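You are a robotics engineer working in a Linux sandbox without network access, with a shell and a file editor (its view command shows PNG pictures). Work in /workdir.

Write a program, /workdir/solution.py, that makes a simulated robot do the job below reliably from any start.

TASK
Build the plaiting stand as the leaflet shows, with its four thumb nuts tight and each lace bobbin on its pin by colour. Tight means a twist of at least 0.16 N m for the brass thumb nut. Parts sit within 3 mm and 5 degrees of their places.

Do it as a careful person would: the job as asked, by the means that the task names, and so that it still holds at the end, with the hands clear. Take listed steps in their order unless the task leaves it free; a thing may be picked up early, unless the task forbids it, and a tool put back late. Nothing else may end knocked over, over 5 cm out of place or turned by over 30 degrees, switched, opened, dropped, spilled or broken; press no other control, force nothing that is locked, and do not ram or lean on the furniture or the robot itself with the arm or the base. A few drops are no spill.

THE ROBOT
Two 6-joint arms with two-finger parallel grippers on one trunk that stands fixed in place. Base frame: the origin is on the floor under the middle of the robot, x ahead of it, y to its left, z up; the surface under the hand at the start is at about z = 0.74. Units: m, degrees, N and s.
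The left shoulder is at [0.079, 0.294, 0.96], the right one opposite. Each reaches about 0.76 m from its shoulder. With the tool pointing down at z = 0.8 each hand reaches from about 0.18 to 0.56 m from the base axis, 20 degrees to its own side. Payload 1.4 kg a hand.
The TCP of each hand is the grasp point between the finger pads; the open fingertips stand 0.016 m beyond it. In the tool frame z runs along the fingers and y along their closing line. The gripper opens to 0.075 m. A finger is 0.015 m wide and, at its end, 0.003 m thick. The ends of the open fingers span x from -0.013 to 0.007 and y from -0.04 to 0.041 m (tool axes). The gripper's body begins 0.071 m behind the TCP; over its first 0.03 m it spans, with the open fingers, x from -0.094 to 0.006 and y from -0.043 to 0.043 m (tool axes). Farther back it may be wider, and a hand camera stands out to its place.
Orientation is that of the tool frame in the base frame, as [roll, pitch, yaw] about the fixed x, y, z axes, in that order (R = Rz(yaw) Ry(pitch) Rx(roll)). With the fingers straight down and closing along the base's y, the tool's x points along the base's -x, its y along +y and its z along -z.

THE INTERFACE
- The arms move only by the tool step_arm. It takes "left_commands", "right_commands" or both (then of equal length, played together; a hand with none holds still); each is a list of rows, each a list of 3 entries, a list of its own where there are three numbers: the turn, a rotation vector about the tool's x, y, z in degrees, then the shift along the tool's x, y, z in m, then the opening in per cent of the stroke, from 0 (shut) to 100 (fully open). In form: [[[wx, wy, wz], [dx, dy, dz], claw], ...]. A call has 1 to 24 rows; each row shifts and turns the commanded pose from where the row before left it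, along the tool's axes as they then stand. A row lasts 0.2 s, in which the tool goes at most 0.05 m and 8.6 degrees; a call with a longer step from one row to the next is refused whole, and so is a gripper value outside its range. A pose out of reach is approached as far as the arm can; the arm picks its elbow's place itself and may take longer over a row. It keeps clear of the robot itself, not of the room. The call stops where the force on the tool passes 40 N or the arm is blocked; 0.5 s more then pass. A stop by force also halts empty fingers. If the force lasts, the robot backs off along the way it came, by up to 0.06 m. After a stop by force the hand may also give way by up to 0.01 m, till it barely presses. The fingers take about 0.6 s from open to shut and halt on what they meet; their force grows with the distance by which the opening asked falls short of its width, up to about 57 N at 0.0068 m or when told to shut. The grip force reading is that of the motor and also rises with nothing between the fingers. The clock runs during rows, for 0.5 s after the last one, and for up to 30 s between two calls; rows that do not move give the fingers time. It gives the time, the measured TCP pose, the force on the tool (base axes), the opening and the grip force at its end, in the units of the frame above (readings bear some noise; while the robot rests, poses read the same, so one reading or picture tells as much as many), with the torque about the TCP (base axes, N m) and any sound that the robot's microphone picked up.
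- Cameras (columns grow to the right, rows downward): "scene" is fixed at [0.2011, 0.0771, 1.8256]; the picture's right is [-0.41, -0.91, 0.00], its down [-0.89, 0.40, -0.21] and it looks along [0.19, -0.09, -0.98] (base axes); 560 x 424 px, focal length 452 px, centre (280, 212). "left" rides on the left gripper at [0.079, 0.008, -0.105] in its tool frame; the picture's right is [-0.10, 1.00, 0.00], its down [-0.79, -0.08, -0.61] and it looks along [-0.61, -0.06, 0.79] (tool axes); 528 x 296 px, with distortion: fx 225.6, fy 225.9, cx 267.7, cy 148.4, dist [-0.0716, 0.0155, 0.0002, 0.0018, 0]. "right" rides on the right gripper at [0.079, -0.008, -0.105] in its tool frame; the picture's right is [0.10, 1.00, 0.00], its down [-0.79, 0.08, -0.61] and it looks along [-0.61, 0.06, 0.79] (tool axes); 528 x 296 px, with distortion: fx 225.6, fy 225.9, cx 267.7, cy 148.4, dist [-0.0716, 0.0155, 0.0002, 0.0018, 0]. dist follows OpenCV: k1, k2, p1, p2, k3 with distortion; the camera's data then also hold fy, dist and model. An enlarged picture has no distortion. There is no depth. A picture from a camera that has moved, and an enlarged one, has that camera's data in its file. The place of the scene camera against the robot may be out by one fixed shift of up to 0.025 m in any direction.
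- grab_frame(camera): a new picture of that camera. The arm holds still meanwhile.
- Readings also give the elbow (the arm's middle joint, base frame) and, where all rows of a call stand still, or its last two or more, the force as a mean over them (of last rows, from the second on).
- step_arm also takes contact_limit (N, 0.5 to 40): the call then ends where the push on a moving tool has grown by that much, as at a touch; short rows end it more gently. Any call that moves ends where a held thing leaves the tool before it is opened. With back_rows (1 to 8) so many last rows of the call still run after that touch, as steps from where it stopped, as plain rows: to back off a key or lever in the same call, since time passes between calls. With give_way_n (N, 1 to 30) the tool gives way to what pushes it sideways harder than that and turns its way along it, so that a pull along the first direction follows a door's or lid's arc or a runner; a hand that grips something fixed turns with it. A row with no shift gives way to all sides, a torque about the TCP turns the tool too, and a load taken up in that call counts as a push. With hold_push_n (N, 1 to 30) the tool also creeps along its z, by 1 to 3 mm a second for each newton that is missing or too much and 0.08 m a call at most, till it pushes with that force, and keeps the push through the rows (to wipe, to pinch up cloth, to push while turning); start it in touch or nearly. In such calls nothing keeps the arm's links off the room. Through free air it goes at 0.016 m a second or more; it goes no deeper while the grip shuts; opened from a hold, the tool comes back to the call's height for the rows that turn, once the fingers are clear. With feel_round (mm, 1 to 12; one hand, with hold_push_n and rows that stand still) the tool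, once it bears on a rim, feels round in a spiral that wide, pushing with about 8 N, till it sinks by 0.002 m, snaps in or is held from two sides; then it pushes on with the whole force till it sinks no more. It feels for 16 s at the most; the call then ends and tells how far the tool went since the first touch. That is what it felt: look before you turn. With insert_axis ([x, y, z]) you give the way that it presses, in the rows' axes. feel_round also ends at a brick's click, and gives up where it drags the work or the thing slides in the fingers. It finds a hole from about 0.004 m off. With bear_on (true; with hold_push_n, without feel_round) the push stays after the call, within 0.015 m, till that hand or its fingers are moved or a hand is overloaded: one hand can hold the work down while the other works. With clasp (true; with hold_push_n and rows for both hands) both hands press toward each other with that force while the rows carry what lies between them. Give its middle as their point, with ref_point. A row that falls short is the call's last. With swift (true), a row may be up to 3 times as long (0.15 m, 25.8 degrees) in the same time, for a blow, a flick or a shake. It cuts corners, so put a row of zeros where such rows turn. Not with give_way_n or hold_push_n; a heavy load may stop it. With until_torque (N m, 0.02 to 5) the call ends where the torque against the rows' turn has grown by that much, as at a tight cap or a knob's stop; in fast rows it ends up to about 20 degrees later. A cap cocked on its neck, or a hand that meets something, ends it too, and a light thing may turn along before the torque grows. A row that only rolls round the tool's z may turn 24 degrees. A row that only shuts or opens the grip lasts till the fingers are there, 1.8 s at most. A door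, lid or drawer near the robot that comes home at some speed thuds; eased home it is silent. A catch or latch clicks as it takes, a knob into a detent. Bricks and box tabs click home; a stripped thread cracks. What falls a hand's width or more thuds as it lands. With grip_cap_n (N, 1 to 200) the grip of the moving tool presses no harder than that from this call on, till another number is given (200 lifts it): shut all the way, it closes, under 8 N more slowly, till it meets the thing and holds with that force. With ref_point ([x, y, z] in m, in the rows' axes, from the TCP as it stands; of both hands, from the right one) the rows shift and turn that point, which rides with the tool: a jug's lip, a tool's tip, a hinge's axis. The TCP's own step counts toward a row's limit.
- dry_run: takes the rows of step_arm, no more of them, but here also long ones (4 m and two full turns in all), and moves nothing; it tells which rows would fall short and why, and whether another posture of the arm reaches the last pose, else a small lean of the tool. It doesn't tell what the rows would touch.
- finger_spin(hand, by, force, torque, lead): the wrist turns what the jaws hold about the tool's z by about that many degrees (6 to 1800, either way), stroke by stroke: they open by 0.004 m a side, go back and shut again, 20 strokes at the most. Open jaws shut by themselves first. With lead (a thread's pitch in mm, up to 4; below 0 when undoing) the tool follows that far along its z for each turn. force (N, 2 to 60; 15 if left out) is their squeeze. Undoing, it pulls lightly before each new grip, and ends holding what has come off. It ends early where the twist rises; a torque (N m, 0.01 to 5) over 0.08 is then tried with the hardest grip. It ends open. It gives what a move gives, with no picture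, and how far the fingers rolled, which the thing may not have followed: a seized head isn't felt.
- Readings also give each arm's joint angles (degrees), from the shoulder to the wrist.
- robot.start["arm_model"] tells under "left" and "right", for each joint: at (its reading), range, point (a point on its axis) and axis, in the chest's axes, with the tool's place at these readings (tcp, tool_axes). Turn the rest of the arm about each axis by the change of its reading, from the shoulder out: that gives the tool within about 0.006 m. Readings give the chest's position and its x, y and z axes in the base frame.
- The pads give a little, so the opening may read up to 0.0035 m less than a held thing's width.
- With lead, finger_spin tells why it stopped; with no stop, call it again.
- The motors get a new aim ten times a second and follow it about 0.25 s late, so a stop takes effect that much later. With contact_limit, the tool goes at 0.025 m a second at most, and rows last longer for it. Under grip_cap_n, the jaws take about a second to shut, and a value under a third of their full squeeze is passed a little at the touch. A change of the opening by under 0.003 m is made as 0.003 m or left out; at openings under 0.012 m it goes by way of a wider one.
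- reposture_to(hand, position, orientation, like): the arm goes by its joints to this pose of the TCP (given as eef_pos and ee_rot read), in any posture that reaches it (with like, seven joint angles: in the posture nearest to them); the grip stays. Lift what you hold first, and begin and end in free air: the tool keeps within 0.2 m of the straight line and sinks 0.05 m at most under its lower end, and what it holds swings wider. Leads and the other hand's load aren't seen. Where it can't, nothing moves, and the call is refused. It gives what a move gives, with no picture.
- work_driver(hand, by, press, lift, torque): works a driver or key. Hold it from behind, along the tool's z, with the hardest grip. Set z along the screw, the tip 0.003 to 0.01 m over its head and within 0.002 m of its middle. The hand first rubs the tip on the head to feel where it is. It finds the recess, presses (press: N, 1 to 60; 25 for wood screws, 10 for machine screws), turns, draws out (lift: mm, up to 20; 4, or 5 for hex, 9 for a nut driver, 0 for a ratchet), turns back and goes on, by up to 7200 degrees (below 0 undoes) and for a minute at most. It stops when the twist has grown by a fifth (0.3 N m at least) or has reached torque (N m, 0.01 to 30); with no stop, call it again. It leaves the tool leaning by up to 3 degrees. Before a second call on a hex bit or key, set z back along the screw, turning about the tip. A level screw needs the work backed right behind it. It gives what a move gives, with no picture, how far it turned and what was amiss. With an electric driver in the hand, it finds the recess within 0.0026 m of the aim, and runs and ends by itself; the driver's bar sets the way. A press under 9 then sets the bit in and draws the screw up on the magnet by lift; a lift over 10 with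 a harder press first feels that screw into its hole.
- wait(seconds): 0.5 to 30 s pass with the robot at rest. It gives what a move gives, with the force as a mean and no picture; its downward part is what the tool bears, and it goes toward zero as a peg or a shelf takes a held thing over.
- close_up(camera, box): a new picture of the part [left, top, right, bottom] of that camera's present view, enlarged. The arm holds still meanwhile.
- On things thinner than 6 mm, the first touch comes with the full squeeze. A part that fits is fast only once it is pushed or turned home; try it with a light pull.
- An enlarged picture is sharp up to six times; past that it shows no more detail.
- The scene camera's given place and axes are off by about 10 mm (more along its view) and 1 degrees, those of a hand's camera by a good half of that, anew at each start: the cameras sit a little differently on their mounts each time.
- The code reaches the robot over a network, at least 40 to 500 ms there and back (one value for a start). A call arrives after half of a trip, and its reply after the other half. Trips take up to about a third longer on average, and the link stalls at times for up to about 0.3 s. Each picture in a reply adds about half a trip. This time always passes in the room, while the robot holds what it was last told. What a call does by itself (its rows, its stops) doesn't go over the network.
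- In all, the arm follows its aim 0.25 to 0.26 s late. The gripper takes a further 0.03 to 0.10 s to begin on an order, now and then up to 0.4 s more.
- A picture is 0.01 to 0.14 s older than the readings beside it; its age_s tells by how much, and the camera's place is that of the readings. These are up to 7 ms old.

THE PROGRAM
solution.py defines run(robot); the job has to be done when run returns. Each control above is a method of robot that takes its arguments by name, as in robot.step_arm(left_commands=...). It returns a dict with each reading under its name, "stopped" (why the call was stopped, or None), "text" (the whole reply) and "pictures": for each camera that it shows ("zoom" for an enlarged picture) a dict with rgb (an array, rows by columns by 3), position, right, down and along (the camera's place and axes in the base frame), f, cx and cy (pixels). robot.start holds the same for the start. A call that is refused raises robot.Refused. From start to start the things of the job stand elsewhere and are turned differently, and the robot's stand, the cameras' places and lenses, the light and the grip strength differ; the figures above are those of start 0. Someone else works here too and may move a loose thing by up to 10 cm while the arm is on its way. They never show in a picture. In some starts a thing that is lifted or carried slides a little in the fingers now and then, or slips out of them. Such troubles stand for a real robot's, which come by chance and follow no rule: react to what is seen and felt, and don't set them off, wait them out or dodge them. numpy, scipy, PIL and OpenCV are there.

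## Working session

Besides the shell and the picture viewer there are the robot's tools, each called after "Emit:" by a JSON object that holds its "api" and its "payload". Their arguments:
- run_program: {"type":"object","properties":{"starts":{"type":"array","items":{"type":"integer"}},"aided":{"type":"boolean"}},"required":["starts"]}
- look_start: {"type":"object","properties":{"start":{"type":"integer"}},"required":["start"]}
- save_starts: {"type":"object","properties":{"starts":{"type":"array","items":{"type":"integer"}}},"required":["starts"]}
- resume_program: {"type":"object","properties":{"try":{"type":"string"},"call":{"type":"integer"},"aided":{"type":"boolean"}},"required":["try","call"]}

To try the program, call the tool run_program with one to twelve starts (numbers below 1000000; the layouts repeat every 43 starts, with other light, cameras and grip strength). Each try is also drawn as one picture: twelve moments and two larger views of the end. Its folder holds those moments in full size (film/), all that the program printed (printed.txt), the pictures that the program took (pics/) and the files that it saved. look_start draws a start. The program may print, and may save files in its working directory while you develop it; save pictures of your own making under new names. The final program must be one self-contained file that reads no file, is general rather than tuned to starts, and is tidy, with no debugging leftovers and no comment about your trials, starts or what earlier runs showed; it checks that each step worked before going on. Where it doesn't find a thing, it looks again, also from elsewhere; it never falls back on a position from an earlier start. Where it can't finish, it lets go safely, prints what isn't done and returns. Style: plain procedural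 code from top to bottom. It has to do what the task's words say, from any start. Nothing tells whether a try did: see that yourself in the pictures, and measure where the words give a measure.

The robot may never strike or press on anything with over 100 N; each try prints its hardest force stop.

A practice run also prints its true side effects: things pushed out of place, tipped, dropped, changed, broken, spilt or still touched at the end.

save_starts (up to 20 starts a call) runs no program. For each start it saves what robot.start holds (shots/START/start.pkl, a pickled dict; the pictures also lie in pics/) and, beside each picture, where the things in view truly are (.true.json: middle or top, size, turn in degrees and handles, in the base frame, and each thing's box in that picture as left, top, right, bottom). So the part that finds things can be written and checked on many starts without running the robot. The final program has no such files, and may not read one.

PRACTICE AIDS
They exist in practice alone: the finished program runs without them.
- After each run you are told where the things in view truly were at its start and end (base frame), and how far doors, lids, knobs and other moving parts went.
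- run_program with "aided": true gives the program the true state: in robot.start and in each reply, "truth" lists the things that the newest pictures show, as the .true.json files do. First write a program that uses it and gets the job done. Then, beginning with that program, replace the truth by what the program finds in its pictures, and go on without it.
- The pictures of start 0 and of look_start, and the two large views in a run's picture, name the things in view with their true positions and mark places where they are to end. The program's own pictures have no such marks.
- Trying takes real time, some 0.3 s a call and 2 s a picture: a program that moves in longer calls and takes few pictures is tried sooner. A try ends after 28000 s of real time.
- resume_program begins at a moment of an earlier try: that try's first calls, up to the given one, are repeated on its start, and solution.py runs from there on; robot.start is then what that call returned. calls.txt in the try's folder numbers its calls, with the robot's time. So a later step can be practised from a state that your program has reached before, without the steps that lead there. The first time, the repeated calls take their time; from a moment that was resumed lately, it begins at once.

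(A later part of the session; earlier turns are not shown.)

View /tmp/v.png

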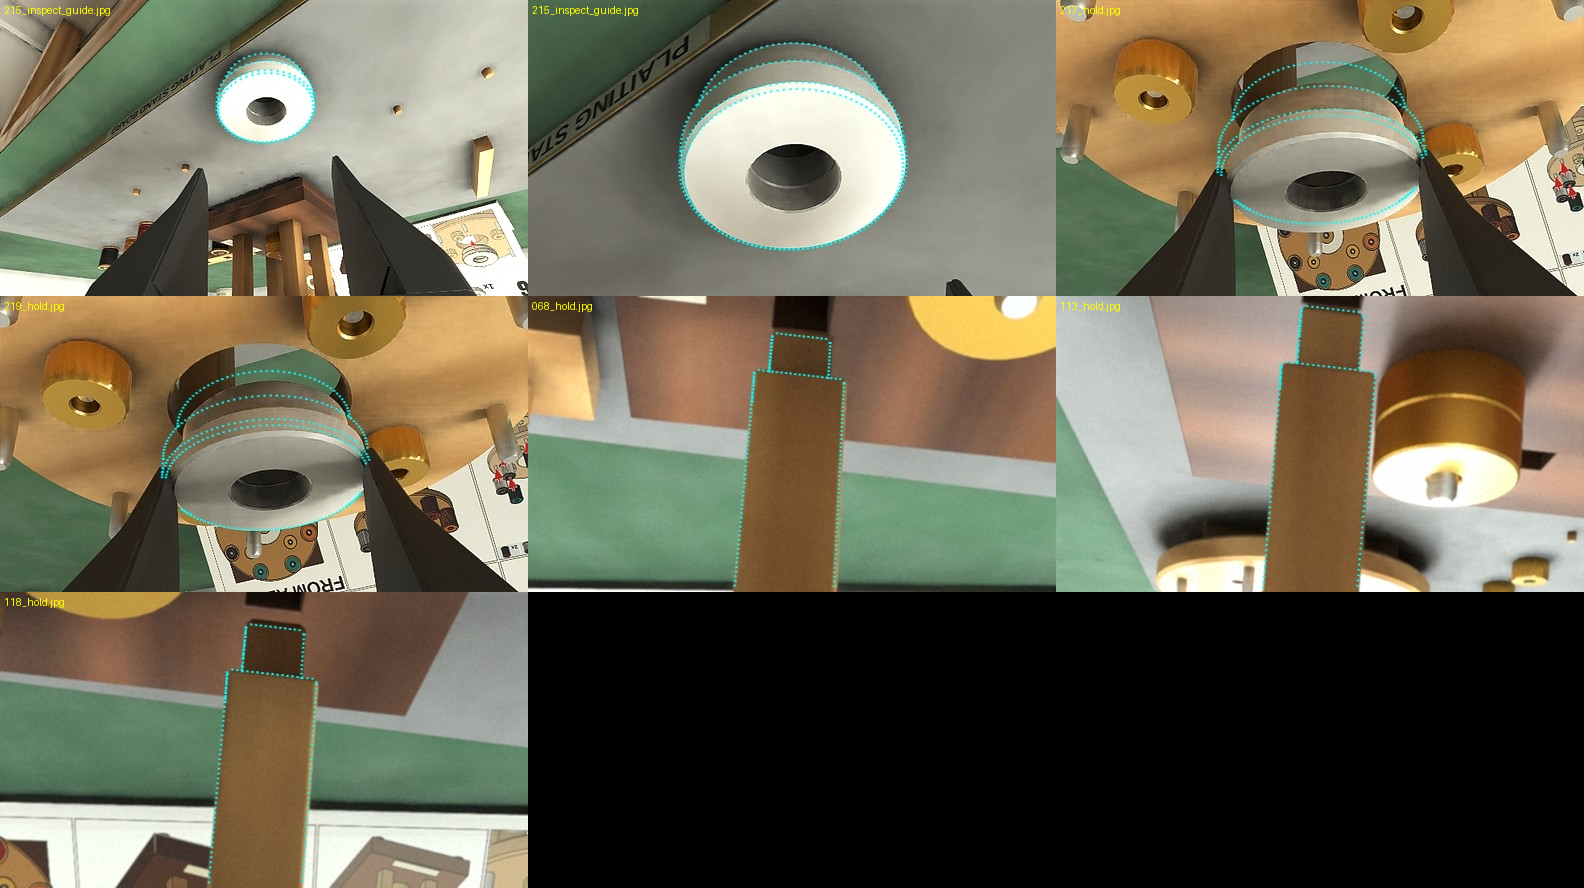

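```bash
cd /workdir/src; wc -l *.py; cat a_base.py
```

```text
  300 a_base.py
  271 b_vision.py
   12 build.py
  122 c_shapes.py
  188 d_world.py
   50 dbg.py
  136 e_calib.py
  229 f_find.py
  164 g_grip.py
  354 h_place.py
   90 i_nuts.py
  189 j_job.py
 2105 total
"""Builds the plaiting stand: weights, legs, top, thumb nuts, lace guide and bobbins.

Every part is found by fitting its outline to the hand cameras' pictures. The arms are first
calibrated on the stand's foot. One hand works at a time, while the other is parked.
Poses are 4 x 4 matrices in the base frame; shapes are written in millimetres.
"""
import functools
import itertools
from types import SimpleNamespace as Record

import cv2
import numpy as np
from scipy.optimize import least_squares, linear_sum_assignment
from scipy.spatial import ConvexHull
from scipy.spatial.transform import Rotation

MM = 0.001
DEG = np.pi / 180
UP = np.array([0.0, 0.0, 1.0])
DOWN = np.diag([-1.0, 1.0, -1.0])
SIDE = {"left": 1.0, "right": -1.0}
OTHER = {"left": "right", "right": "left"}

S = Record()    # what is known of the stand and the loose parts
ARM = {}        # what is known of each arm


class Trouble(Exception):
    """A step did not work."""


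# ---------------------------------------------------------------- poses

def pose(R=np.eye(3), p=(0, 0, 0)):
    T = np.eye(4)
    T[:3, :3], T[:3, 3] = R, p
    return T


def shift(x=0.0, y=0.0, z=0.0):
    return pose(p=(x, y, z))


def rx(a):
    c, s = np.cos(a * DEG), np.sin(a * DEG)
    return np.array([[1, 0, 0], [0, c, -s], [0, s, c]])


def ry(a):
    c, s = np.cos(a * DEG), np.sin(a * DEG)
    return np.array([[c, 0, s], [0, 1, 0], [-s, 0, c]])


def rz(a):
    c, s = np.cos(a * DEG), np.sin(a * DEG)
    return np.array([[c, -s, 0], [s, c, 0], [0, 0, 1]])


def turn(w):
    return cv2.Rodrigues(np.array(w, float))[0]


def rotvec(R):
    return Rotation.from_matrix(R).as_rotvec()


def inv(T):
    return pose(T[:3, :3].T, -T[:3, :3].T @ T[:3, 3])


def act(T, P):
    return np.asarray(P, float) @ T[:3, :3].T + T[:3, 3]


def nudge(T, d):
    """T shifted by d[:3] and turned by d[3:] about its own origin, in base axes."""
    return pose(turn(d[3:]) @ T[:3, :3], T[:3, 3] + d[:3])


def gap(A, B):
    """The nudge that takes B to A."""
    return np.r_[A[:3, 3] - B[:3, 3], rotvec(A[:3, :3] @ B[:3, :3].T)]


def length(v):
    return float(np.linalg.norm(v))


def heading(v):
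    return np.arctan2(v[1], v[0]) / DEG


def lean(T):
    return np.arccos(np.clip(T[2, 2], -1, 1)) / DEG


def is_lying(T):
    return bool(lean(T) > 50)


def tool_pose(p, yaw=0.0, tilt=0.0):
    """Fingers down, then tilted to point away along the heading yaw."""
    return pose(rz(yaw) @ ry(-tilt) @ DOWN, p)


# ---------------------------------------------------------------- kinematics

LIMITS = np.array([[-148, 173], [-88, 118], [22, 175], [-88, 88], [2, 178], [-118, 118.0]])
UPPER_ARM, FOREARM, WRIST, HAND = 0.264, np.array([0.245, 0, 0.06]), 0.074, np.array([0.044, 0, 0.1663])


def chain(hand, q):
    """Elbow, wrist and tool pose of the faultless arm at the joint angles q."""
    s = SIDE[hand]
    R = rz(-s * q[0])
    shoulder = ARM[hand].base + 0.02 * R[:, 0]
    R = R @ ry(q[1])
    elbow = shoulder + UPPER_ARM * R[:, 2]
    R = R @ ry(q[2] - 90)
    wrist = elbow + R @ FOREARM
    R = R @ ry(q[3] - 90)
    p = wrist - WRIST * R[:, 2]
    R = R @ rx(s * (q[4] - 90)) @ rz(s * q[5]) @ DOWN
    return elbow, wrist, pose(R, p + R @ HAND)


def chain_angles(hand, T):
    """Joint angles of the faultless arm for the tool pose T; beyond its reach it is taken as stretched."""
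    s = SIDE[hand]
    w = T[:3, 3] - T[:3, :3] @ HAND - ARM[hand].base
    swing = heading(w)
    M = rz(-swing) @ T[:3, :3] @ DOWN
    pitch = np.arctan2(M[0, 2], M[2, 2]) / DEG
    roll = -np.arcsin(np.clip(M[1, 2], -1, 1)) / DEG
    spin = heading((ry(pitch) @ rx(roll)).T @ M[:, 0])
    r = np.hypot(w[0], w[1]) - 0.02 + WRIST * np.sin(pitch * DEG)
    z = w[2] + WRIST * np.cos(pitch * DEG)
    a, b, d = UPPER_ARM, length(FOREARM), max(np.hypot(r, z), 0.02)
    q2 = (np.arctan2(r, z) - np.arccos(np.clip((a * a + d * d - b * b) / (2 * a * d), -1, 1))) / DEG
    q3 = 180 - np.arccos(np.clip((a * a + b * b - d * d) / (2 * a * b), -1, 1)) / DEG + heading(FOREARM[[0, 2]])
    return np.array([-s * swing, q2, q3, pitch - q2 - q3 + 180, 90 + s * roll, s * spin])


def bend(q):
    """Degrees by which the arm's own weight bends its joints."""
    return np.array([0, 0.52 * np.sin(q[1] * DEG) - 0.26, 0, 0.62 * np.sin((q[1] + q[2] + q[3]) * DEG), 0, 0])


def forward(hand, q):
    """Where the tool truly is when the joints read q."""
    return ARM[hand].fixing @ chain(hand, q + ARM[hand].offset + bend(q))[2]


def joints(hand, T):
    """What the joints read when the tool truly is at the pose T."""
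    q = chain_angles(hand, inv(ARM[hand].fixing) @ T) - ARM[hand].offset
    return q - bend(q)


def slack(hand, T):
    """Degrees left to each joint's limit at the tool pose T; the wrist may meet its stops before the readings say so."""
    read, true = (np.minimum(q - LIMITS[:, 0], LIMITS[:, 1] - q) for q in (joints(hand, T), chain_angles(hand, T)))
    return np.r_[read[:3], np.minimum(read[3:], true[3:] + 2)]


def room(hand, T):
    """Degrees left to the nearest joint limit at the tool pose T; below zero out of reach."""
    return slack(hand, T).min()


def bearing(hand, p):
    return heading(np.asarray(p)[:2] - ARM[hand].base[:2])


# ---------------------------------------------------------------- moving the arms

STICTION = np.array([0.15, 0.5, 0.3, 0.2, 0.15, 0.2])   # degrees by which each joint trails its aim
STROKE = 0.075


def note(reply):
    """Takes over the readings of a reply."""
    S.reply = reply
    for hand, arm in ARM.items():
        R = Rotation.from_euler("xyz", reply[hand + "_ee_rot"], degrees=True).as_matrix()
        arm.read = chain_angles(hand, pose(R, reply[hand + "_eef_pos"]))
        arm.gap = reply[hand + "_finger_gap"]
    return reply


def tool(hand):
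    return forward(hand, ARM[hand].read)


def camera(hand):
    return tool(hand) @ ARM[hand].mount


def holds(hand):
    """Whether the fingers still stand as far apart as when they took their part."""
    return ARM[hand].gap > ARM[hand].held - 5 * MM


def row(A, B, opening):
    D = inv(A) @ B
    return [(rotvec(D[:3, :3]) / DEG).tolist(), D[:3, 3].tolist(), float(np.clip(100 * opening / STROKE, 0, 100))]


def drive(hand, path, opening=None, free=True, **options):
    """Plays tool poses as rows, each joint led by its stiction. Returns why it stopped, if it did.

    A move through free air also tells how far the arm rests from its aim."""
    arm, rows = ARM[hand], []
    if opening not in (None, arm.opening):
        arm.opening, rows = opening, [row(np.eye(4), np.eye(4), opening)]
    last, aims, way = arm.read, [], np.zeros(6)
    for T in path:
        q = joints(hand, T)
        step = q - last
        if np.abs(step).max() > 1e-6:
            way = np.clip(step / (0.1 * np.abs(step).max() + 0.02), -1, 1)
        aims.append(q + STICTION * way)
        last = q
    before = chain(hand, arm.aim)[2]
    for q in aims:
        for T in line(before, chain(hand, q)[2], 0.048, 8.3):
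            rows.append(row(before, T, arm.opening))
            before = T
    for first in range(0, len(rows), 24):
        stopped = note(S.robot.step_arm(**{hand + "_commands": rows[first:first + 24]}, **options))["stopped"]
        if stopped:
            log("   stop:", hand, stopped)  #DBG
            arm.aim = arm.sent = arm.read.copy()
        if arm.part and not holds(hand):
            raise Trouble(f"the {arm.part.kind.name} has left the fingers")
        if stopped:
            return stopped
    arm.aim = arm.sent = aims[-1]
    if free:
        aim = arm.aim + 0.3 * np.abs(way) * (arm.read + STICTION * way - arm.aim)
        arm.aim = np.clip(aim, arm.read - STICTION - 0.6, arm.read + STICTION + 0.6)
    return None


def line(A, B, step=0.045, twist=8.0):
    d = gap(B, A)
    n = int(max(1, np.ceil(length(d[:3]) / step), np.ceil(length(d[3:]) / (twist * DEG))))
    return [nudge(A, d * k / n) for k in range(1, n + 1)]


def swing(hand, A, B, step):
    """The way from A to B on which all joints turn evenly."""
    a, b = joints(hand, A), joints(hand, B)
    n = int(max(length(A[:3, 3] - B[:3, 3]) / step, np.abs(b - a).max() * 0.005 / step)) + 1
    return [forward(hand, a + (b - a) * k / n) for k in range(1, n + 1)]


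def eased(hand, way, step):
    """Rows along the poses of way that gather speed, go step metres each, and slow down."""
    Q = np.array([joints(hand, T) for T in way])
    moved = np.linalg.norm(np.diff([T[:3, 3] for T in way], axis=0), axis=1)
    done = np.r_[0, np.cumsum(np.maximum(moved, np.abs(np.diff(Q, axis=0)).max(1) * 0.006) + 1e-9)]
    n = int(done[-1] / step) + (3 if done[-1] > step / 2 else 1)
    speed = np.minimum(np.minimum(np.arange(1, n + 1) / 2, np.arange(n, 0, -1) / 3), 1)
    return [forward(hand, [np.interp(d, done, q) for q in Q.T]) for d in done[-1] * np.cumsum(speed) / speed.sum()]


def glide(hand, goal, step=0.01, opening=None, **options):
    """A straight move of the tool."""
    start = tool(hand)
    return drive(hand, eased(hand, [start] + line(start, goal, 0.005, 2), step), opening, **options)


def stand_still(hand, rows=1, opening=None, **options):
    arm = ARM[hand]
    if opening is not None:
        arm.opening = opening
    still = [row(np.eye(4), np.eye(4), arm.opening)] * rows
    return note(S.robot.step_arm(**{hand + "_commands": still}, **options))


def arrive(hand, goal):
    """Checks that the hand has followed its last move; where something holds it up, the push is taken back."""
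    arm = ARM[hand]
    if length(gap(tool(hand), goal)[:3]) > 0.015:
        log("   held up", (gap(tool(hand), goal) / np.repeat([MM, DEG], 3)).round(1), [l for l in S.reply["text"].splitlines() if "reach" in l or "leant" in l])  #DBG
        arm.aim = arm.sent
        drive(hand, [tool(hand)])
        raise Trouble(f"the {hand} hand did not get through")


def settle(hand, goal, across, upright=2.0 * MM, tries=5):
    """Repeats a small move until the tool is near enough to goal. Returns how far it is off sideways."""
    for attempt in range(tries + 1):
        arrive(hand, goal)
        miss = gap(tool(hand), goal)
        if attempt == tries or length(miss[:2]) < across and abs(miss[2]) < upright and length(miss[3:]) < 1.2 * DEG:
            return length(miss[:2])
        log("      settle", (miss / np.repeat([MM, DEG], 3)).round(1))  #DBG
        drive(hand, [goal])
```

```bash
cd /workdir/src; cat h_place.py
```

```text
# ---------------------------------------------------------------- measuring the stand and the held part

def seat_for(name, x, y, z, lead, rest=0, colour=None):
    """A part's place in the foot's frame. Over that place it engages at the height lead and slides down to rest."""
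    return Record(kind=KINDS[name], p=np.array([x, y, z]) * MM, lead=lead * MM, rest=rest * MM, colour=colour)


STUDS = sum((pin(2.95, 2.05, 114, 124, x, y) for x, y in CORNERS), [])
SEATS = ([seat_for("weight", 0, 0, z + 6, 30.2 - z) for z in (0, 12)]
         + [seat_for("leg", x, y, 55, 13.5) for x, y in CORNERS]
         + [seat_for("top", 0, 0, 107, 24)]
         + [seat_for("nut", x, y, 120, 10, rest=6) for x, y in CORNERS]
         + [seat_for("guide", 0, 0, 111.5, 13)]
         + [seat_for("bobbin", x, y, 131, 18, colour=c) for (x, y), c in zip(PINS, PIN_COLOURS)])
TOWER = sum((shifted(s.kind.shape, s.p) for s in SEATS if s.kind.square), [])


def seated():
    return [p for p in S.parts if p.seat]


def part_on(seat):
    return next((p for p in seated() if p.seat is seat), None)


def place_of(seat):
    return S.foot @ shift(*seat.p)


def in_hand(hand):
    return tool(hand) @ ARM[hand].hold


def stand_shape():
    """The storey of the stand that is being built, in the foot's frame."""
    upper = [p for p in seated() if p.seat.p[2] > 0.1]
    return sum((shifted(p.kind.shape, p.seat.p) for p in upper or seated()), STUDS if upper else FOOT)


def loose_things():
    held = [(arm.part.kind.shape, in_hand(hand)) for hand, arm in ARM.items() if arm.part]
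    return held + [(p.kind.shape, p.T) for p in S.parts if not p.seat and all(p is not arm.part for arm in ARM.values())]


def move_stand(T):
    S.foot = T
    for p in seated():
        p.T = place_of(p.seat)


def fit_stand(pic, doubt):
    """Measures anew where the stand is; doubt is how far it may be off, in mm. Returns whether it was seen."""
    shape, cover = stand_shape(), loose_things()
    known = S.foot if doubt < 2 else pose(rz(heading(S.foot[:3, 0])), [*S.foot[:2, 3], FOOT_Z])
    T, share = locate(shape, known, [pic], doubt * np.array([1, 1, 0.5, 0.1, 0.1, 0.4]), 3 * doubt * MM, cover)
    log("   stand", doubt, round(share, 2), round(share_shown(shape, T, pic, cover), 2), (gap(T, S.foot) / np.repeat([MM, DEG], 3)).round(2))  #DBG
    show("stand", [pic], [(shape, T)], cover)  #DBG
    seen = share > 0.48 and share_shown(shape, T, pic, cover) > 0.15
    if seen:
        move_stand(T)
    return seen


def seek_stand(pic):
    """Looks for the stand in a wide picture, as far round as it may have been moved."""
    shape, cover, shifts, found = stand_shape(), loose_things(), grid(0.125, 0.005), []
    for yaw in range(-44, 45, 4):
        T = pose(rz(heading(S.foot[:3, 0]) + yaw), [*S.foot[:2, 3], FOOT_Z])
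        scores = scan(shape, T, pic, shifts, 3.0, spacing=9)
        found.append((scores.max(), shift(*shifts[scores.argmax()]) @ T))
    fits = [fit(shape, T, [pic], [10, 10, 2, 0.4, 0.4, 4], (10, 7, 5, 3, 2, 2), cover) for _, T in sorted(found, key=lambda f: -f[0])[:6]]
    T, share = max(fits, key=lambda f: f[1])
    log("   seek stand", round(share, 2), (gap(T, S.foot) / np.repeat([MM, DEG], 3)).round(1))  #DBG
    show("seek", [pic], [(shape, T)], cover)  #DBG
    seen = share > 0.62 and share_shown(shape, T, pic, cover) > 0.35
    if seen:
        move_stand(T)
    return seen


def view_stand(hand, at, doubt):
    """Measures the stand in a picture round the point at, and returns that picture."""
    pic = snap(hand, at, 0.27)
    if fit_stand(pic, doubt) or fit_stand(pic, 4.0):
        return pic
    seek_stand(snap(hand, at, 0.6))
    raise Trouble("the stand is not where it was")


def view_hold(hand):
    """Measures anew how the part sits between the fingers, in which it may have slid."""
    arm, T, cover = ARM[hand], tool(hand), things()
    k, held = arm.part.kind, in_hand(hand)
    shape, focus = (k.shape + tenon(-55), act(held, -0.045 * UP)) if k.name == "leg" else (k.shape, held[:3, 3])
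    pic = snap(hand, focus, 0.085 + 2.2 * k.radius)
    doubt = [1.2, 0.5, 1.2, 0.5, 0.8, 0.5]
    seen, share = locate(shape, held, [pic], doubt, 0.007, cover, T[:3, :3])
    if share < (0.58 if k.name == "leg" else 0.5):
        spins = (-4, 0, 4) if k.name == "top" else (0,)
        moved = [nudge(held, np.array([0, 0, -z * MM, 0, 0, a * DEG])) for z in (2, 5, 8, 11) for a in spins]
        if k.name == "leg":
            moved, least = moved + [T @ pose(ry(a)) @ arm.hold for a in (-6, -4, -2, 2, 4, 6)], 0.68
        else:
            doubt, least = [2, 0.7, 2, 1.5, 3, 3], 0.58
        fits = [fit(shape, X, [pic], doubt, (10, 7, 5, 4, 3, 2, 2), cover, T[:3, :3]) for X in moved]
        seen, share = max([(seen, share)] + [f for f in fits if f[1] > least], key=lambda f: f[1])
    log("   hold", round(share, 2), round(share_shown(shape, seen, pic, things()), 2), (gap(inv(T) @ seen, arm.hold) / np.repeat([MM, DEG], 3)).round(2))  #DBG
    show("hold", [pic], [(shape, seen)], things())  #DBG
    if share > 0.5 or length(gap(seen, held)[:3]) < 1.5 * MM:
        arm.hold = inv(T) @ seen


def mouth_of(k, T):
    return act(T, -k.half * UP)


def miss_of(hand, seat):
    """From the seat to the held part, at the part's lower end."""
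    return mouth_of(seat.kind, in_hand(hand)) - mouth_of(seat.kind, place_of(seat))


def height_seen(part, pic, height=0.0):
    """How high over its seat the picture shows a part that should be at that height; infinite if it is not there."""
    k, T, cover = part.kind, shift(z=height) @ place_of(part.seat), things(part)
    seen, share = locate(k.shape, T, [pic], [0.7, 0.7, 3, 1, 1, 2], 3 * MM, cover)
    miss = gap(seen, T)
    log("   in place?", k.name, round(share, 2), round(share_shown(k.shape, T, pic, cover), 2), (miss / np.repeat([MM, DEG], 3)).round(1))  #DBG
    show("placed", [pic], [(k.shape, seen)], cover)  #DBG
    return height + miss[2] if share > 0.5 and length(miss[:2]) < 2.5 * MM else np.inf


# ---------------------------------------------------------------- setting a part on the stand

RUN_UP = np.array([0.6, 1.0, 1.2, 1.2, 1.2, 1.0])   # degrees from which each joint comes in
OFFSETS = grid(6 * MM, 0.3 * MM)                    # where the seat may be, from where it is seen


def over(hand, seat, turned, d):
    """The tool pose that puts the held part at the offset d from its seat."""
    return shift(*d) @ place_of(seat) @ turned @ inv(ARM[hand].hold)


def land(hand, goal, beyond=()):
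    """Comes down to the pose goal and beyond, each joint from its own side, so that friction acts alike every time."""
    way = np.where(joints(hand, goal) > joints(hand, shift(z=0.01) @ goal), 1, -1)
    way[[0, 4, 5]] = 1
    steps = [(13, 1), (13, 1), (10.5, 0.7), (8, 0.4), (6, 0.15), (4, 0), (2, 0), (0, 0)] + [(-z, 0) for z in beyond]
    path = [forward(hand, joints(hand, shift(z=z * MM) @ goal) - k * way * RUN_UP) for z, k in steps]
    if drive(hand, [shift(z=7 * MM) @ tool(hand)] + path, free=False):
        raise Trouble(f"the {hand} hand is blocked")


def likely_offset(hand, seat, blocked):
    """Where the seat most likely is, given the misses at which the part came down on its rim.

    One camera tells least about the distance along its line of sight; the height of the rim tells more."""
    ray = mouth_of(seat.kind, in_hand(hand)) - camera(hand)[:3, 3]
    ahead = ray[:2] / length(ray[:2])
    along, across = OFFSETS[:, :2] @ ahead, OFFSETS[:, :2] @ [ahead[1], -ahead[0]]
    slope = length(ray[:2]) / max(-ray[2], 0.02)
    height = np.median([miss[2] for miss in blocked]) - seat.lead + 0.4 * MM
    chance = 1 / (1 + (along / (2.5 * MM)) ** 2 + (across / MM) ** 2) ** 2
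    chance /= 1 + ((along + slope * height) / (slope * MM + 0.7 * MM)) ** 2
    for miss in blocked:
        chance *= 1 - 0.7 * np.exp(-(np.linalg.norm(OFFSETS - miss * [1, 1, 0], axis=1) / (1.1 * MM)) ** 4)
    side = int(len(OFFSETS) ** 0.5)
    return OFFSETS[cv2.GaussianBlur(chance.reshape(side, side), (0, 0), 2.5).argmax()]


def sink(hand, seat, drift):
    """Lowers the engaged part for as long as it follows. Returns how high over its seat it stays."""
    while True:
        height = miss_of(hand, seat)[2]
        goal = nudge(shift(z=-min(height + 3 * MM, 0.011)) @ tool(hand), -drift)
        drive(hand, line(tool(hand), goal, 0.003), free=False)
        left = miss_of(hand, seat)[2]
        log("   sink", (miss_of(hand, seat) / MM).round(1), S.reply[hand + "_force"])  #DBG
        if left < 1.5 * MM or left > height - 1.5 * MM:
            return left


def on_thread(hand, seat):
    """Whether the held nut is seen where its stud's thread begins."""
    miss, ray = miss_of(hand, seat) - seat.rest * UP, in_hand(hand)[:3, 3] - camera(hand)[:3, 3]
    along = miss @ ray / length(ray)
    log("      thread", round(along / MM, 1), round(length(miss - along * ray / length(ray)) / MM, 1))  #DBG
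    return abs(along) < 3.3 * MM and length(miss - along * ray / length(ray)) < 1.3 * MM


def is_past_thread(seat, height):
    """Whether a nut this high over its seat has slid down the stud, as it does when it is the wrong way up."""
    return seat.rest > 0 and height < 0.45 * seat.rest


def view_before_top(plan, seat):
    """The held top hides the stand, so the stand is measured beforehand, from where the hand is going to be."""
    goal = shift(z=seat.lead + 0.01) @ plan.goal @ plan.grip
    take_turn(plan.hand)
    travel(plan.hand, shift(z=0.01) @ goal, plan.opening)
    land(plan.hand, goal)
    view_stand(plan.hand, place_of(seat)[:3, 3] - 0.02 * UP, 3.0)


def engage(hand, seat, turned):
    """Brings the held part onto its pin or into its hole, going round again where it comes down beside it."""
    arm, hides, mouth = ARM[hand], seat.kind.name == "top", mouth_of(seat.kind, place_of(seat))
    travel(hand, over(hand, seat, turned, (seat.lead + 0.02) * UP))
    goal = over(hand, seat, turned, (seat.lead + 0.01) * UP)
    land(hand, goal)
    drift, offset, blocked, slid_through = gap(tool(hand), goal) * [0.7, 0.7, 1, 1, 1, 1], np.zeros(3), [], False
    if not hides:
        view_stand(hand, mouth, 3.0)
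    view_hold(hand)
    checkpoint("hover_" + seat.kind.name)  #DBG
    for attempt in range(10):
        goal = over(hand, seat, turned, seat.lead * UP + offset)
        land(hand, nudge(goal, -drift), (2, 4.5, 7, 9))
        log("   attempt", attempt, (miss_of(hand, seat) / MM - seat.lead / MM * UP).round(1), "offset", (offset / MM).round(1), "drift", (drift / np.repeat([MM, DEG], 3)).round(1), S.reply[hand + "_force"], S.reply["time_s"])  #DBG
        rim = max((miss[2] for miss in blocked), default=seat.lead)
        if not seat.rest and miss_of(hand, seat)[2] < rim - 0.8 * MM and sink(hand, seat, drift) < rim - 6 * MM:
            return True
        drift[:2] += 0.4 * gap(tool(hand), goal)[:2]
        if not hides:
            view_stand(hand, mouth, 1.0)
        slid = miss_of(hand, seat)[2] - seat.lead
        if slid > 3 * MM:
            arm.hold = inv(tool(hand)) @ shift(z=-slid) @ in_hand(hand)
        view_hold(hand)
        miss = miss_of(hand, seat)
        log("      seen", (miss / MM - seat.lead / MM * UP).round(1))  #DBG
        if seat.rest and on_thread(hand, seat):
            return True
        if not is_past_thread(seat, miss[2]):
            blocked = [b for b in blocked if abs(b[2] - miss[2]) < 3 * MM] + [miss]
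            offset = likely_offset(hand, seat, blocked)
        elif slid_through:
            arm.part.face = -UP
            return False
        else:
            slid_through = True
    return False


def let_go(hand):
    """Takes the load off the arm, opens the fingers and lifts them."""
    arm = ARM[hand]
    drive(hand, [tool(hand)], free=False)
    stand_still(hand, 1, arm.plan.opening)
    arm.part = None
    glide(hand, shift(z=0.04) @ tool(hand), 0.008)


def lose(part, near):
    forget(part)
    S.dropped = np.array([*near[:2], floor_under(near)])


def reject(nut):
    nut.seat, nut.face = None, -UP
    raise Trouble("a thumb nut does not catch the thread")


def confirm(part, hand=None, height=0.0):
    """Checks that the part is on its seat: from where the hand is, and if in doubt from elsewhere."""
    p, heights = part.T[:3, 3], []
    others = (try_to_see(p + part.kind.half * UP, 0.17, aside=aside, slant=15, without=(part,)) for aside in (0, 45, -45))
    for eye in filter(None, itertools.chain([hand], others)):
        heights.append(height_seen(part, view_stand(eye, p, 3.0 if heights or not hand else 2.0), height))
        if abs(heights[-1] - height) < 2.5 * MM:
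            return
    if height and min(heights) < height:
        reject(part)
    lose(part, p)
    raise Trouble(f"the {part.kind.name} is not on its seat")


def set_down(plan, seat):
    """Sets the held part on its seat, with another turn of the hand where it does not go in."""
    part, hand, arm = plan.part, plan.hand, ARM[plan.hand]
    for _ in range(2):
        goal = easiest(hand, part, turns(part.kind, place_of(seat)), plan.grip, solids(), plan.opening, seat.lead + 0.02)[1]
        if goal is None or is_upside_down(part):
            break
        try:
            if engage(hand, seat, inv(place_of(seat)) @ goal):
                let_go(hand)
                part.seat, part.T = seat, place_of(seat)
                return confirm(part, hand, seat.rest)
            S.failed.append(goal @ plan.grip)
        except Trouble as trouble:
            if not (arm.part and holds(hand)):
                raise
            print("Trying again:", trouble)
        glide(hand, shift(z=0.02) @ tool(hand))
    raise Trouble(f"the {part.kind.name} does not go onto its seat")


# ---------------------------------------------------------------- putting a part down for a new grip

def put_down(hand, T):
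    """Puts the held part down at the pose T, feeling round it where the part rests too high."""
    arm = ARM[hand]
    part, goal = arm.part, T @ inv(arm.hold)
    travel(hand, shift(z=0.03) @ goal)
    for d in sorted(grid(4 * MM, 2 * MM), key=length):
        land(hand, shift(*d) @ shift(z=0.01) @ goal, (3, 6, 9, 11, 13))
        if tool(hand)[2, 3] < goal[2, 3] + 6 * MM:
            break
    part.T = in_hand(hand)
    if part.face is not None:
        part.face = part.T[:3, 2] * np.sign(part.face @ arm.plan.start[:3, 2])
    if not part.kind.square:
        R = rz(heading(T[:3, 2])) @ ry(90) if is_lying(T) else np.eye(3)
        part.T = pose(R, part.T[:3, 3] + (rest_height(part.kind, R) - rest_height(part.kind, T)) * UP)
    let_go(hand)


def free_spots(part):
    """Places on the board with room all round, the handiest first."""
    k, world, spots = part.kind, solids(part), []
    board = act(S.rack, grid(0.4, 0.02) + [-0.13, 0.226, 0])
    inner = np.abs(act(inv(S.rack), board) - [-0.13, 0.226, 0]) < [0.138, 0.333, 1]
    high = [v[world[1][:, 2] + world[2][:, 2] > BOARD_Z + MM] for v in world]
    for p in sorted(board[inner.all(1)], key=lambda p: length(p[:2] - [0.33, 0])):
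        if p[0] > 0.25 and distances(high, p[None] + 2 * MM * UP).min() > max(k.radius, k.half) + 0.025:
            spots += [p] * all(length(p - q) > 0.05 for q in spots)
    return spots


def plan_seating(part, start, seat, limit):
    return plan_move(part, start, [turns(part.kind, place_of(seat))], seat.lead + 0.02, limit)


def relay_goals(part, seat):
    """Sets of poses that leave the part better placed for its seat, the best first: upright, else lying."""
    k, spots = part.kind, free_spots(part)
    tips = heading([k.half, k.radius])    # the slope from which the part no longer falls back upright
    poses = lambda places, slope, yaws: [pose(R, p + rest_height(k, R) * UP) for p in places for R in (rz(a) @ ry(slope) for a in yaws)]
    goal_sets = []
    if is_upside_down(part):
        goal_sets += [poses(spots[:4], -slope, range(-45, 46, 15)) for slope in (90, 80, 72)]
    if k.radius > k.half / 2:
        handy = (p for p in spots[:12] if plan_seating(part, shift(*p + k.half * UP), seat, HANDY - 5))
        handy = list(itertools.islice(handy, 4))
        goal_sets += [poses(handy, 0.325 * n * tips, range(0, 360, 15)) for n in (0, 1, -1, 2, -2)]
    if is_lying(part.T):
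        goal_sets += [poses(spots[:4], 90, range(-45, 46, 15)), poses(spots[:4], 90, range(0, 360, 15))]
    return goal_sets


def plan_relay(part, seat):
    return plan_move(part, part.T, relay_goals(part, seat), 0.04)
```

```bash
cd /workdir/src; cat i_nuts.py j_job.py
```

```text
# ---------------------------------------------------------------- tightening the thumb nuts

NUT_OPENING = 0.035
SNUG, TIGHT = 0.15, 0.28    # N m as read, which includes the wrist's friction


def round_nut(nut, grip, yaw):
    return pose(rz(yaw), nut.T[:3, 3]) @ grip


def plan_strokes(nut):
    """The hand, grip and yaws of the widest clockwise stroke round a nut."""
    world, best = solids(nut), None
    for tilt, hand in itertools.product(range(15, 56, 5), sorted(SIDE, key=lambda h: length(nut.T[:3, 3] - ARM[h].base))):
        grip = shift(-3 * MM) @ grip_pose(nut.kind, tilt, -1.5 * MM)

        def possible(yaw):
            T = round_nut(nut, grip, yaw)
            return (min(room(hand, T), room(hand, shift(z=0.02) @ T)) > 7 and joints(hand, T)[2] > 42
                    and room_around(hand, T, world, NUT_OPENING) > 3 * MM)

        if best and best.worth >= 120 - tilt:
            break
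        for usable, yaws in itertools.groupby(bearing(hand, nut.T[:3, 3]) + np.arange(80, -81, -5), possible):
            yaws = list(yaws)
            worth = min(yaws[0] - yaws[-1], 120) - tilt
            if usable and len(yaws) > 4 and (best is None or worth > best.worth):
                spare = max(0, (yaws[0] - yaws[-1] - 120) / 2)
                best = Record(worth=worth, hand=hand, grip=grip, first=yaws[0] - spare, last=yaws[-1] + spare)
                best.tilt = tilt  #DBG
    if best is None:
        raise Trouble("a thumb nut is out of reach for turning")
    log("strokes", best.hand, best.tilt, round(best.first), round(best.last))  #DBG
    return best


def arc(nut, plan, first, last, down=0.0):
    poses = [shift(z=-down) @ round_nut(nut, plan.grip, yaw) for yaw in np.linspace(first, last, 25)]
    return eased(plan.hand, poses, 0.047)


def twist(hand):
    """The torque by which the nut resists a clockwise turn."""
    return S.reply[hand + "_moment"][2]


def stroke(nut, plan, down):
    """Grips the nut and turns it, in small steps once it resists. Returns the yaw reached and whether it is tight."""
    hand, arm = plan.hand, ARM[plan.hand]
    stopped = drive(hand, arc(nut, plan, plan.first, plan.last, down), 0.0, free=False, until_torque=SNUG)
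    yaw = plan.first - (plan.first - heading(-tool(hand)[:3, 0]) + 30) % 360 + 30
    log("   stroke", round(yaw), (np.r_[gap(tool(hand), round_nut(nut, plan.grip, yaw))[:3] @ rz(yaw)] / MM).round(1), S.reply[hand + "_force"], twist(hand), arm.gap, S.reply["time_s"])  #DBG
    twists = []
    while stopped and yaw > plan.last + 3 and arm.gap > 0.015 and (len(twists) < 5 or max(twists[-2:]) > 0.1):
        yaw -= 3
        drive(hand, [round_nut(nut, plan.grip, yaw)], free=False)
        twists.append(twist(hand))
        log("      step", round(yaw), twists[-1], arm.gap)  #DBG
        if len(twists) > 1 and min(twists[-2:]) > TIGHT - 0.04 and twists[-1] > TIGHT:
            return yaw, True
    if not 0.015 < arm.gap < 0.024:
        raise Trouble("the nut is not between the fingers")
    return yaw, False


def tighten(nut):
    """Runs the nut down its stud and tightens it, stroke by stroke."""
    plan = plan_strokes(nut)
    hand, start = plan.hand, lambda: round_nut(nut, plan.grip, plan.first)
    take_turn(hand)
    travel(hand, shift(z=0.03) @ start(), NUT_OPENING)
    view_stand(hand, nut.T[:3, 3], 3.0)
    glide(hand, start(), 0.005)
    for n in range(int(5000 / (plan.first - plan.last))):
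        if n % 4 == 1:
            view_stand(hand, nut.T[:3, 3], 3.0)
        settle(hand, start(), 2.5 * MM, 2 * MM, 2)
        yaw, tight = stroke(nut, plan, 2 * MM if n < 4 else 0.0)
        if tight:
            drive(hand, [round_nut(nut, plan.grip, yaw + 6)], free=False)
            stand_still(hand, 1, NUT_OPENING)
            glide(hand, shift(z=0.04) @ tool(hand), 0.008)
            confirm(nut, hand)
            nut.tight = True
            return
        drive(hand, arc(nut, plan, yaw, plan.first), NUT_OPENING)
    glide(hand, shift(z=0.04) @ tool(hand), 0.008)
    reject(nut)


# ---------------------------------------------------------------- the job

def colour_of(bobbin):
    bobbins = of_kind("bobbin")
    _, pins = linear_sum_assignment([[hue_gap(b.tint, c) for c in PIN_COLOURS] for b in bobbins])
    return next(PIN_COLOURS[n] for b, n in zip(bobbins, pins) if b is bobbin)


def parts_for(seat):
    return [p for p in loose(seat.kind.name) if seat.colour is None or colour_of(p) == seat.colour]


def is_done(seat):
    part = part_on(seat)
    return part is not None and (not seat.rest or part.tight)


def open_seats():
    """The seats still to be filled, in the leaflet's order; among those of one step the far ones come first."""
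    steps = [s.kind.name for s in SEATS]
    far = lambda s: min(length(place_of(s)[:2, 3] - arm.base[:2]) for arm in ARM.values())
    return sorted((s for s in SEATS if not is_done(s)), key=lambda s: (steps.index(s.kind.name), s.p[2], -far(s)))


def next_seat(part):
    return next(s for s in open_seats() if any(p is part for p in parts_for(s)))


def with_tower(planner, *given):
    """What a planner finds once the legs and the top are in its way."""
    S.keep_off.append((TOWER, S.foot))
    result = planner(*given)
    S.keep_off.pop()
    return result


def grip_cost(part):
    plan = plan_move(part, part.T, [turns(part.kind, part.T)], 0.045)
    return plan.cost / 2 if plan else 2 * HANDY


def plan_clearing():
    """A move for a part that the stand would shut in, to be made while that is still low."""
    for part in loose("nut") + loose("guide") + loose("bobbin"):
        if length(part.T[:2, 3] - S.foot[:2, 3]) < 0.23 and (later := with_tower(grip_cost, part)) > 25:
            if grip_cost(part) < later - 15:
                if plan := plan_move(part, part.T, with_tower(relay_goals, part, next_seat(part)), 0.04):
                    return plan
    return None


def best_move(parts, seat):
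    """The best plan for bringing one of the parts to the seat, and whether it leads there directly."""
    best = None
    for part in parts:
        if (lean(part.T) < 35 or seat.kind.name == "leg") and not is_upside_down(part):
            best = plan_seating(part, part.T, seat, best.cost if best else np.inf) or best
    if best is None or best.cost > HANDY:
        for plan in filter(None, (plan_relay(part, seat) for part in parts)):
            if best is None or plan.cost < best.cost - 10:
                return plan, False
    return best and (best, True)


def choose(seat):
    """The next move toward filling the seat; a part that lies on the stand comes first, and so does one in the way."""
    if S.dropped is not None or not parts_for(seat):
        search([k for k in KINDS.values() if missing(k)], S.dropped)
        S.dropped = None
    parts = parts_for(seat)
    if not parts:
        raise Trouble(f"a {seat.kind.name} is not to be found")
    if seat.kind.name == "leg" and len(parts) == 4 and (plan := plan_clearing()):
        return plan, False
    strays = [p for p in parts if floor_under(p.T[:3, 3]) > BOARD_Z]
    if move := best_move(strays, seat) or best_move(parts, seat):
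        return move
    part = parts[0]
    for other in [p for p in S.parts if p.seat is None and not p.kind.square and 0 < length(p.T[:3, 3] - part.T[:3, 3]) < 0.07]:
        if plan := plan_relay(other, next_seat(other)):
            return plan, False
    if not part.kind.square:
        lose(part, part.T[:3, 3])
    raise Trouble(f"no way is open to take a {seat.kind.name}")


def fetch(seat):
    """One move of a part: onto the seat, or to a better place on the board."""
    plan, direct = choose(seat)
    if direct and seat.kind.name == "top":
        view_before_top(plan, seat)
    if inspect(plan) and (not direct or any(p is plan.part for p in parts_for(seat))):
        take(plan)
        if direct:
            set_down(plan, seat)
        else:
            put_down(plan.hand, plan.goal)


def free_hands():
    """Leaves both hands empty: a held part goes back to where it came from, a lost one is noted."""
    for hand, arm in ARM.items():
        if arm.part and holds(hand):
            try:
                put_down(hand, arm.plan.start)
            except Trouble as trouble:
                print("Putting back:", trouble)
        if arm.part and not holds(hand):
            lose(arm.part, in_hand(hand)[:3, 3])
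            arm.part = None
        if not arm.part and arm.opening < 5 * MM:
            arm.aim = arm.read.copy()
            stand_still(hand, 1, arm.gap + 2 * MARGIN)


def work_on(seat):
    """Fills the seat, beginning anew where a step does not work."""
    deadline = S.reply["time_s"] + 1400
    for _ in range(20):
        if S.reply["time_s"] > deadline:
            break
        if overtime(): break  #DBG
        try:
            if part_on(seat) is None:
                fetch(seat)
            if part_on(seat) and seat.rest:
                checkpoint("placed_nut")  #DBG
                tighten(part_on(seat))
            if is_done(seat):
                checkpoint("set_" + seat.kind.name)  #DBG
                return
        except (Trouble, S.robot.Refused) as trouble:
            print("Trying again:", trouble)
            log("TROUBLE", trouble)  #DBG
            checkpoint("trouble")  #DBG
            free_hands()
    raise Trouble(f"a {seat.kind.name} could not be fitted")


def check_stand():
    """Looks once more at the parts on the top; those that are not on their seats count as lost."""
    centre = np.r_[S.foot[:2, 3], TOP_Z]
    views = (try_to_see(centre + 0.035 * UP, 0.24, aside=aside, slant=10) for aside in (0, 40, -40))
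    if not (hand := next(filter(None, views), None)):
        raise Trouble("the stand cannot be seen")
    view_stand(hand, centre, 3.0)
    parts = [p for p in seated() if p.kind.name in ("guide", "bobbin")]
    for part in [p for p in parts if abs(height_seen(p, snap(hand, p.T[:3, 3], close_width(p.kind)))) > 2.5 * MM]:
        confirm(part)


def build():
    """Fills all seats and checks the result, taking up again what has come off meanwhile."""
    for _ in range(3):
        while open_seats():
            work_on(open_seats()[0])
        try:
            return check_stand()
        except Trouble as trouble:
            print("Trying again:", trouble)
    raise Trouble("the finished stand does not pass its check")


def withdraw():
    """Lets go of what the hands hold and parks them."""
    for step in (free_hands, lambda: take_turn("left"), lambda: take_turn("right")):
        try:
            step()
        except (Trouble, S.robot.Refused) as trouble:
            print("While withdrawing:", trouble)


def run(robot):
    robot = Counted(robot)  #DBG
    if restore(robot.robot): return resume()  #DBG
    begin(robot)
    try:
        calibrate()
        survey()
        checkpoint("survey")  #DBG
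        build()
        print("The stand is built.")
    except (Trouble, robot.Refused) as trouble:
        print("Stopped:", trouble)
        print("Not done:", ", ".join(" ".join(filter(None, (s.colour, s.kind.name))) for s in SEATS if not is_done(s)))
    withdraw()
```

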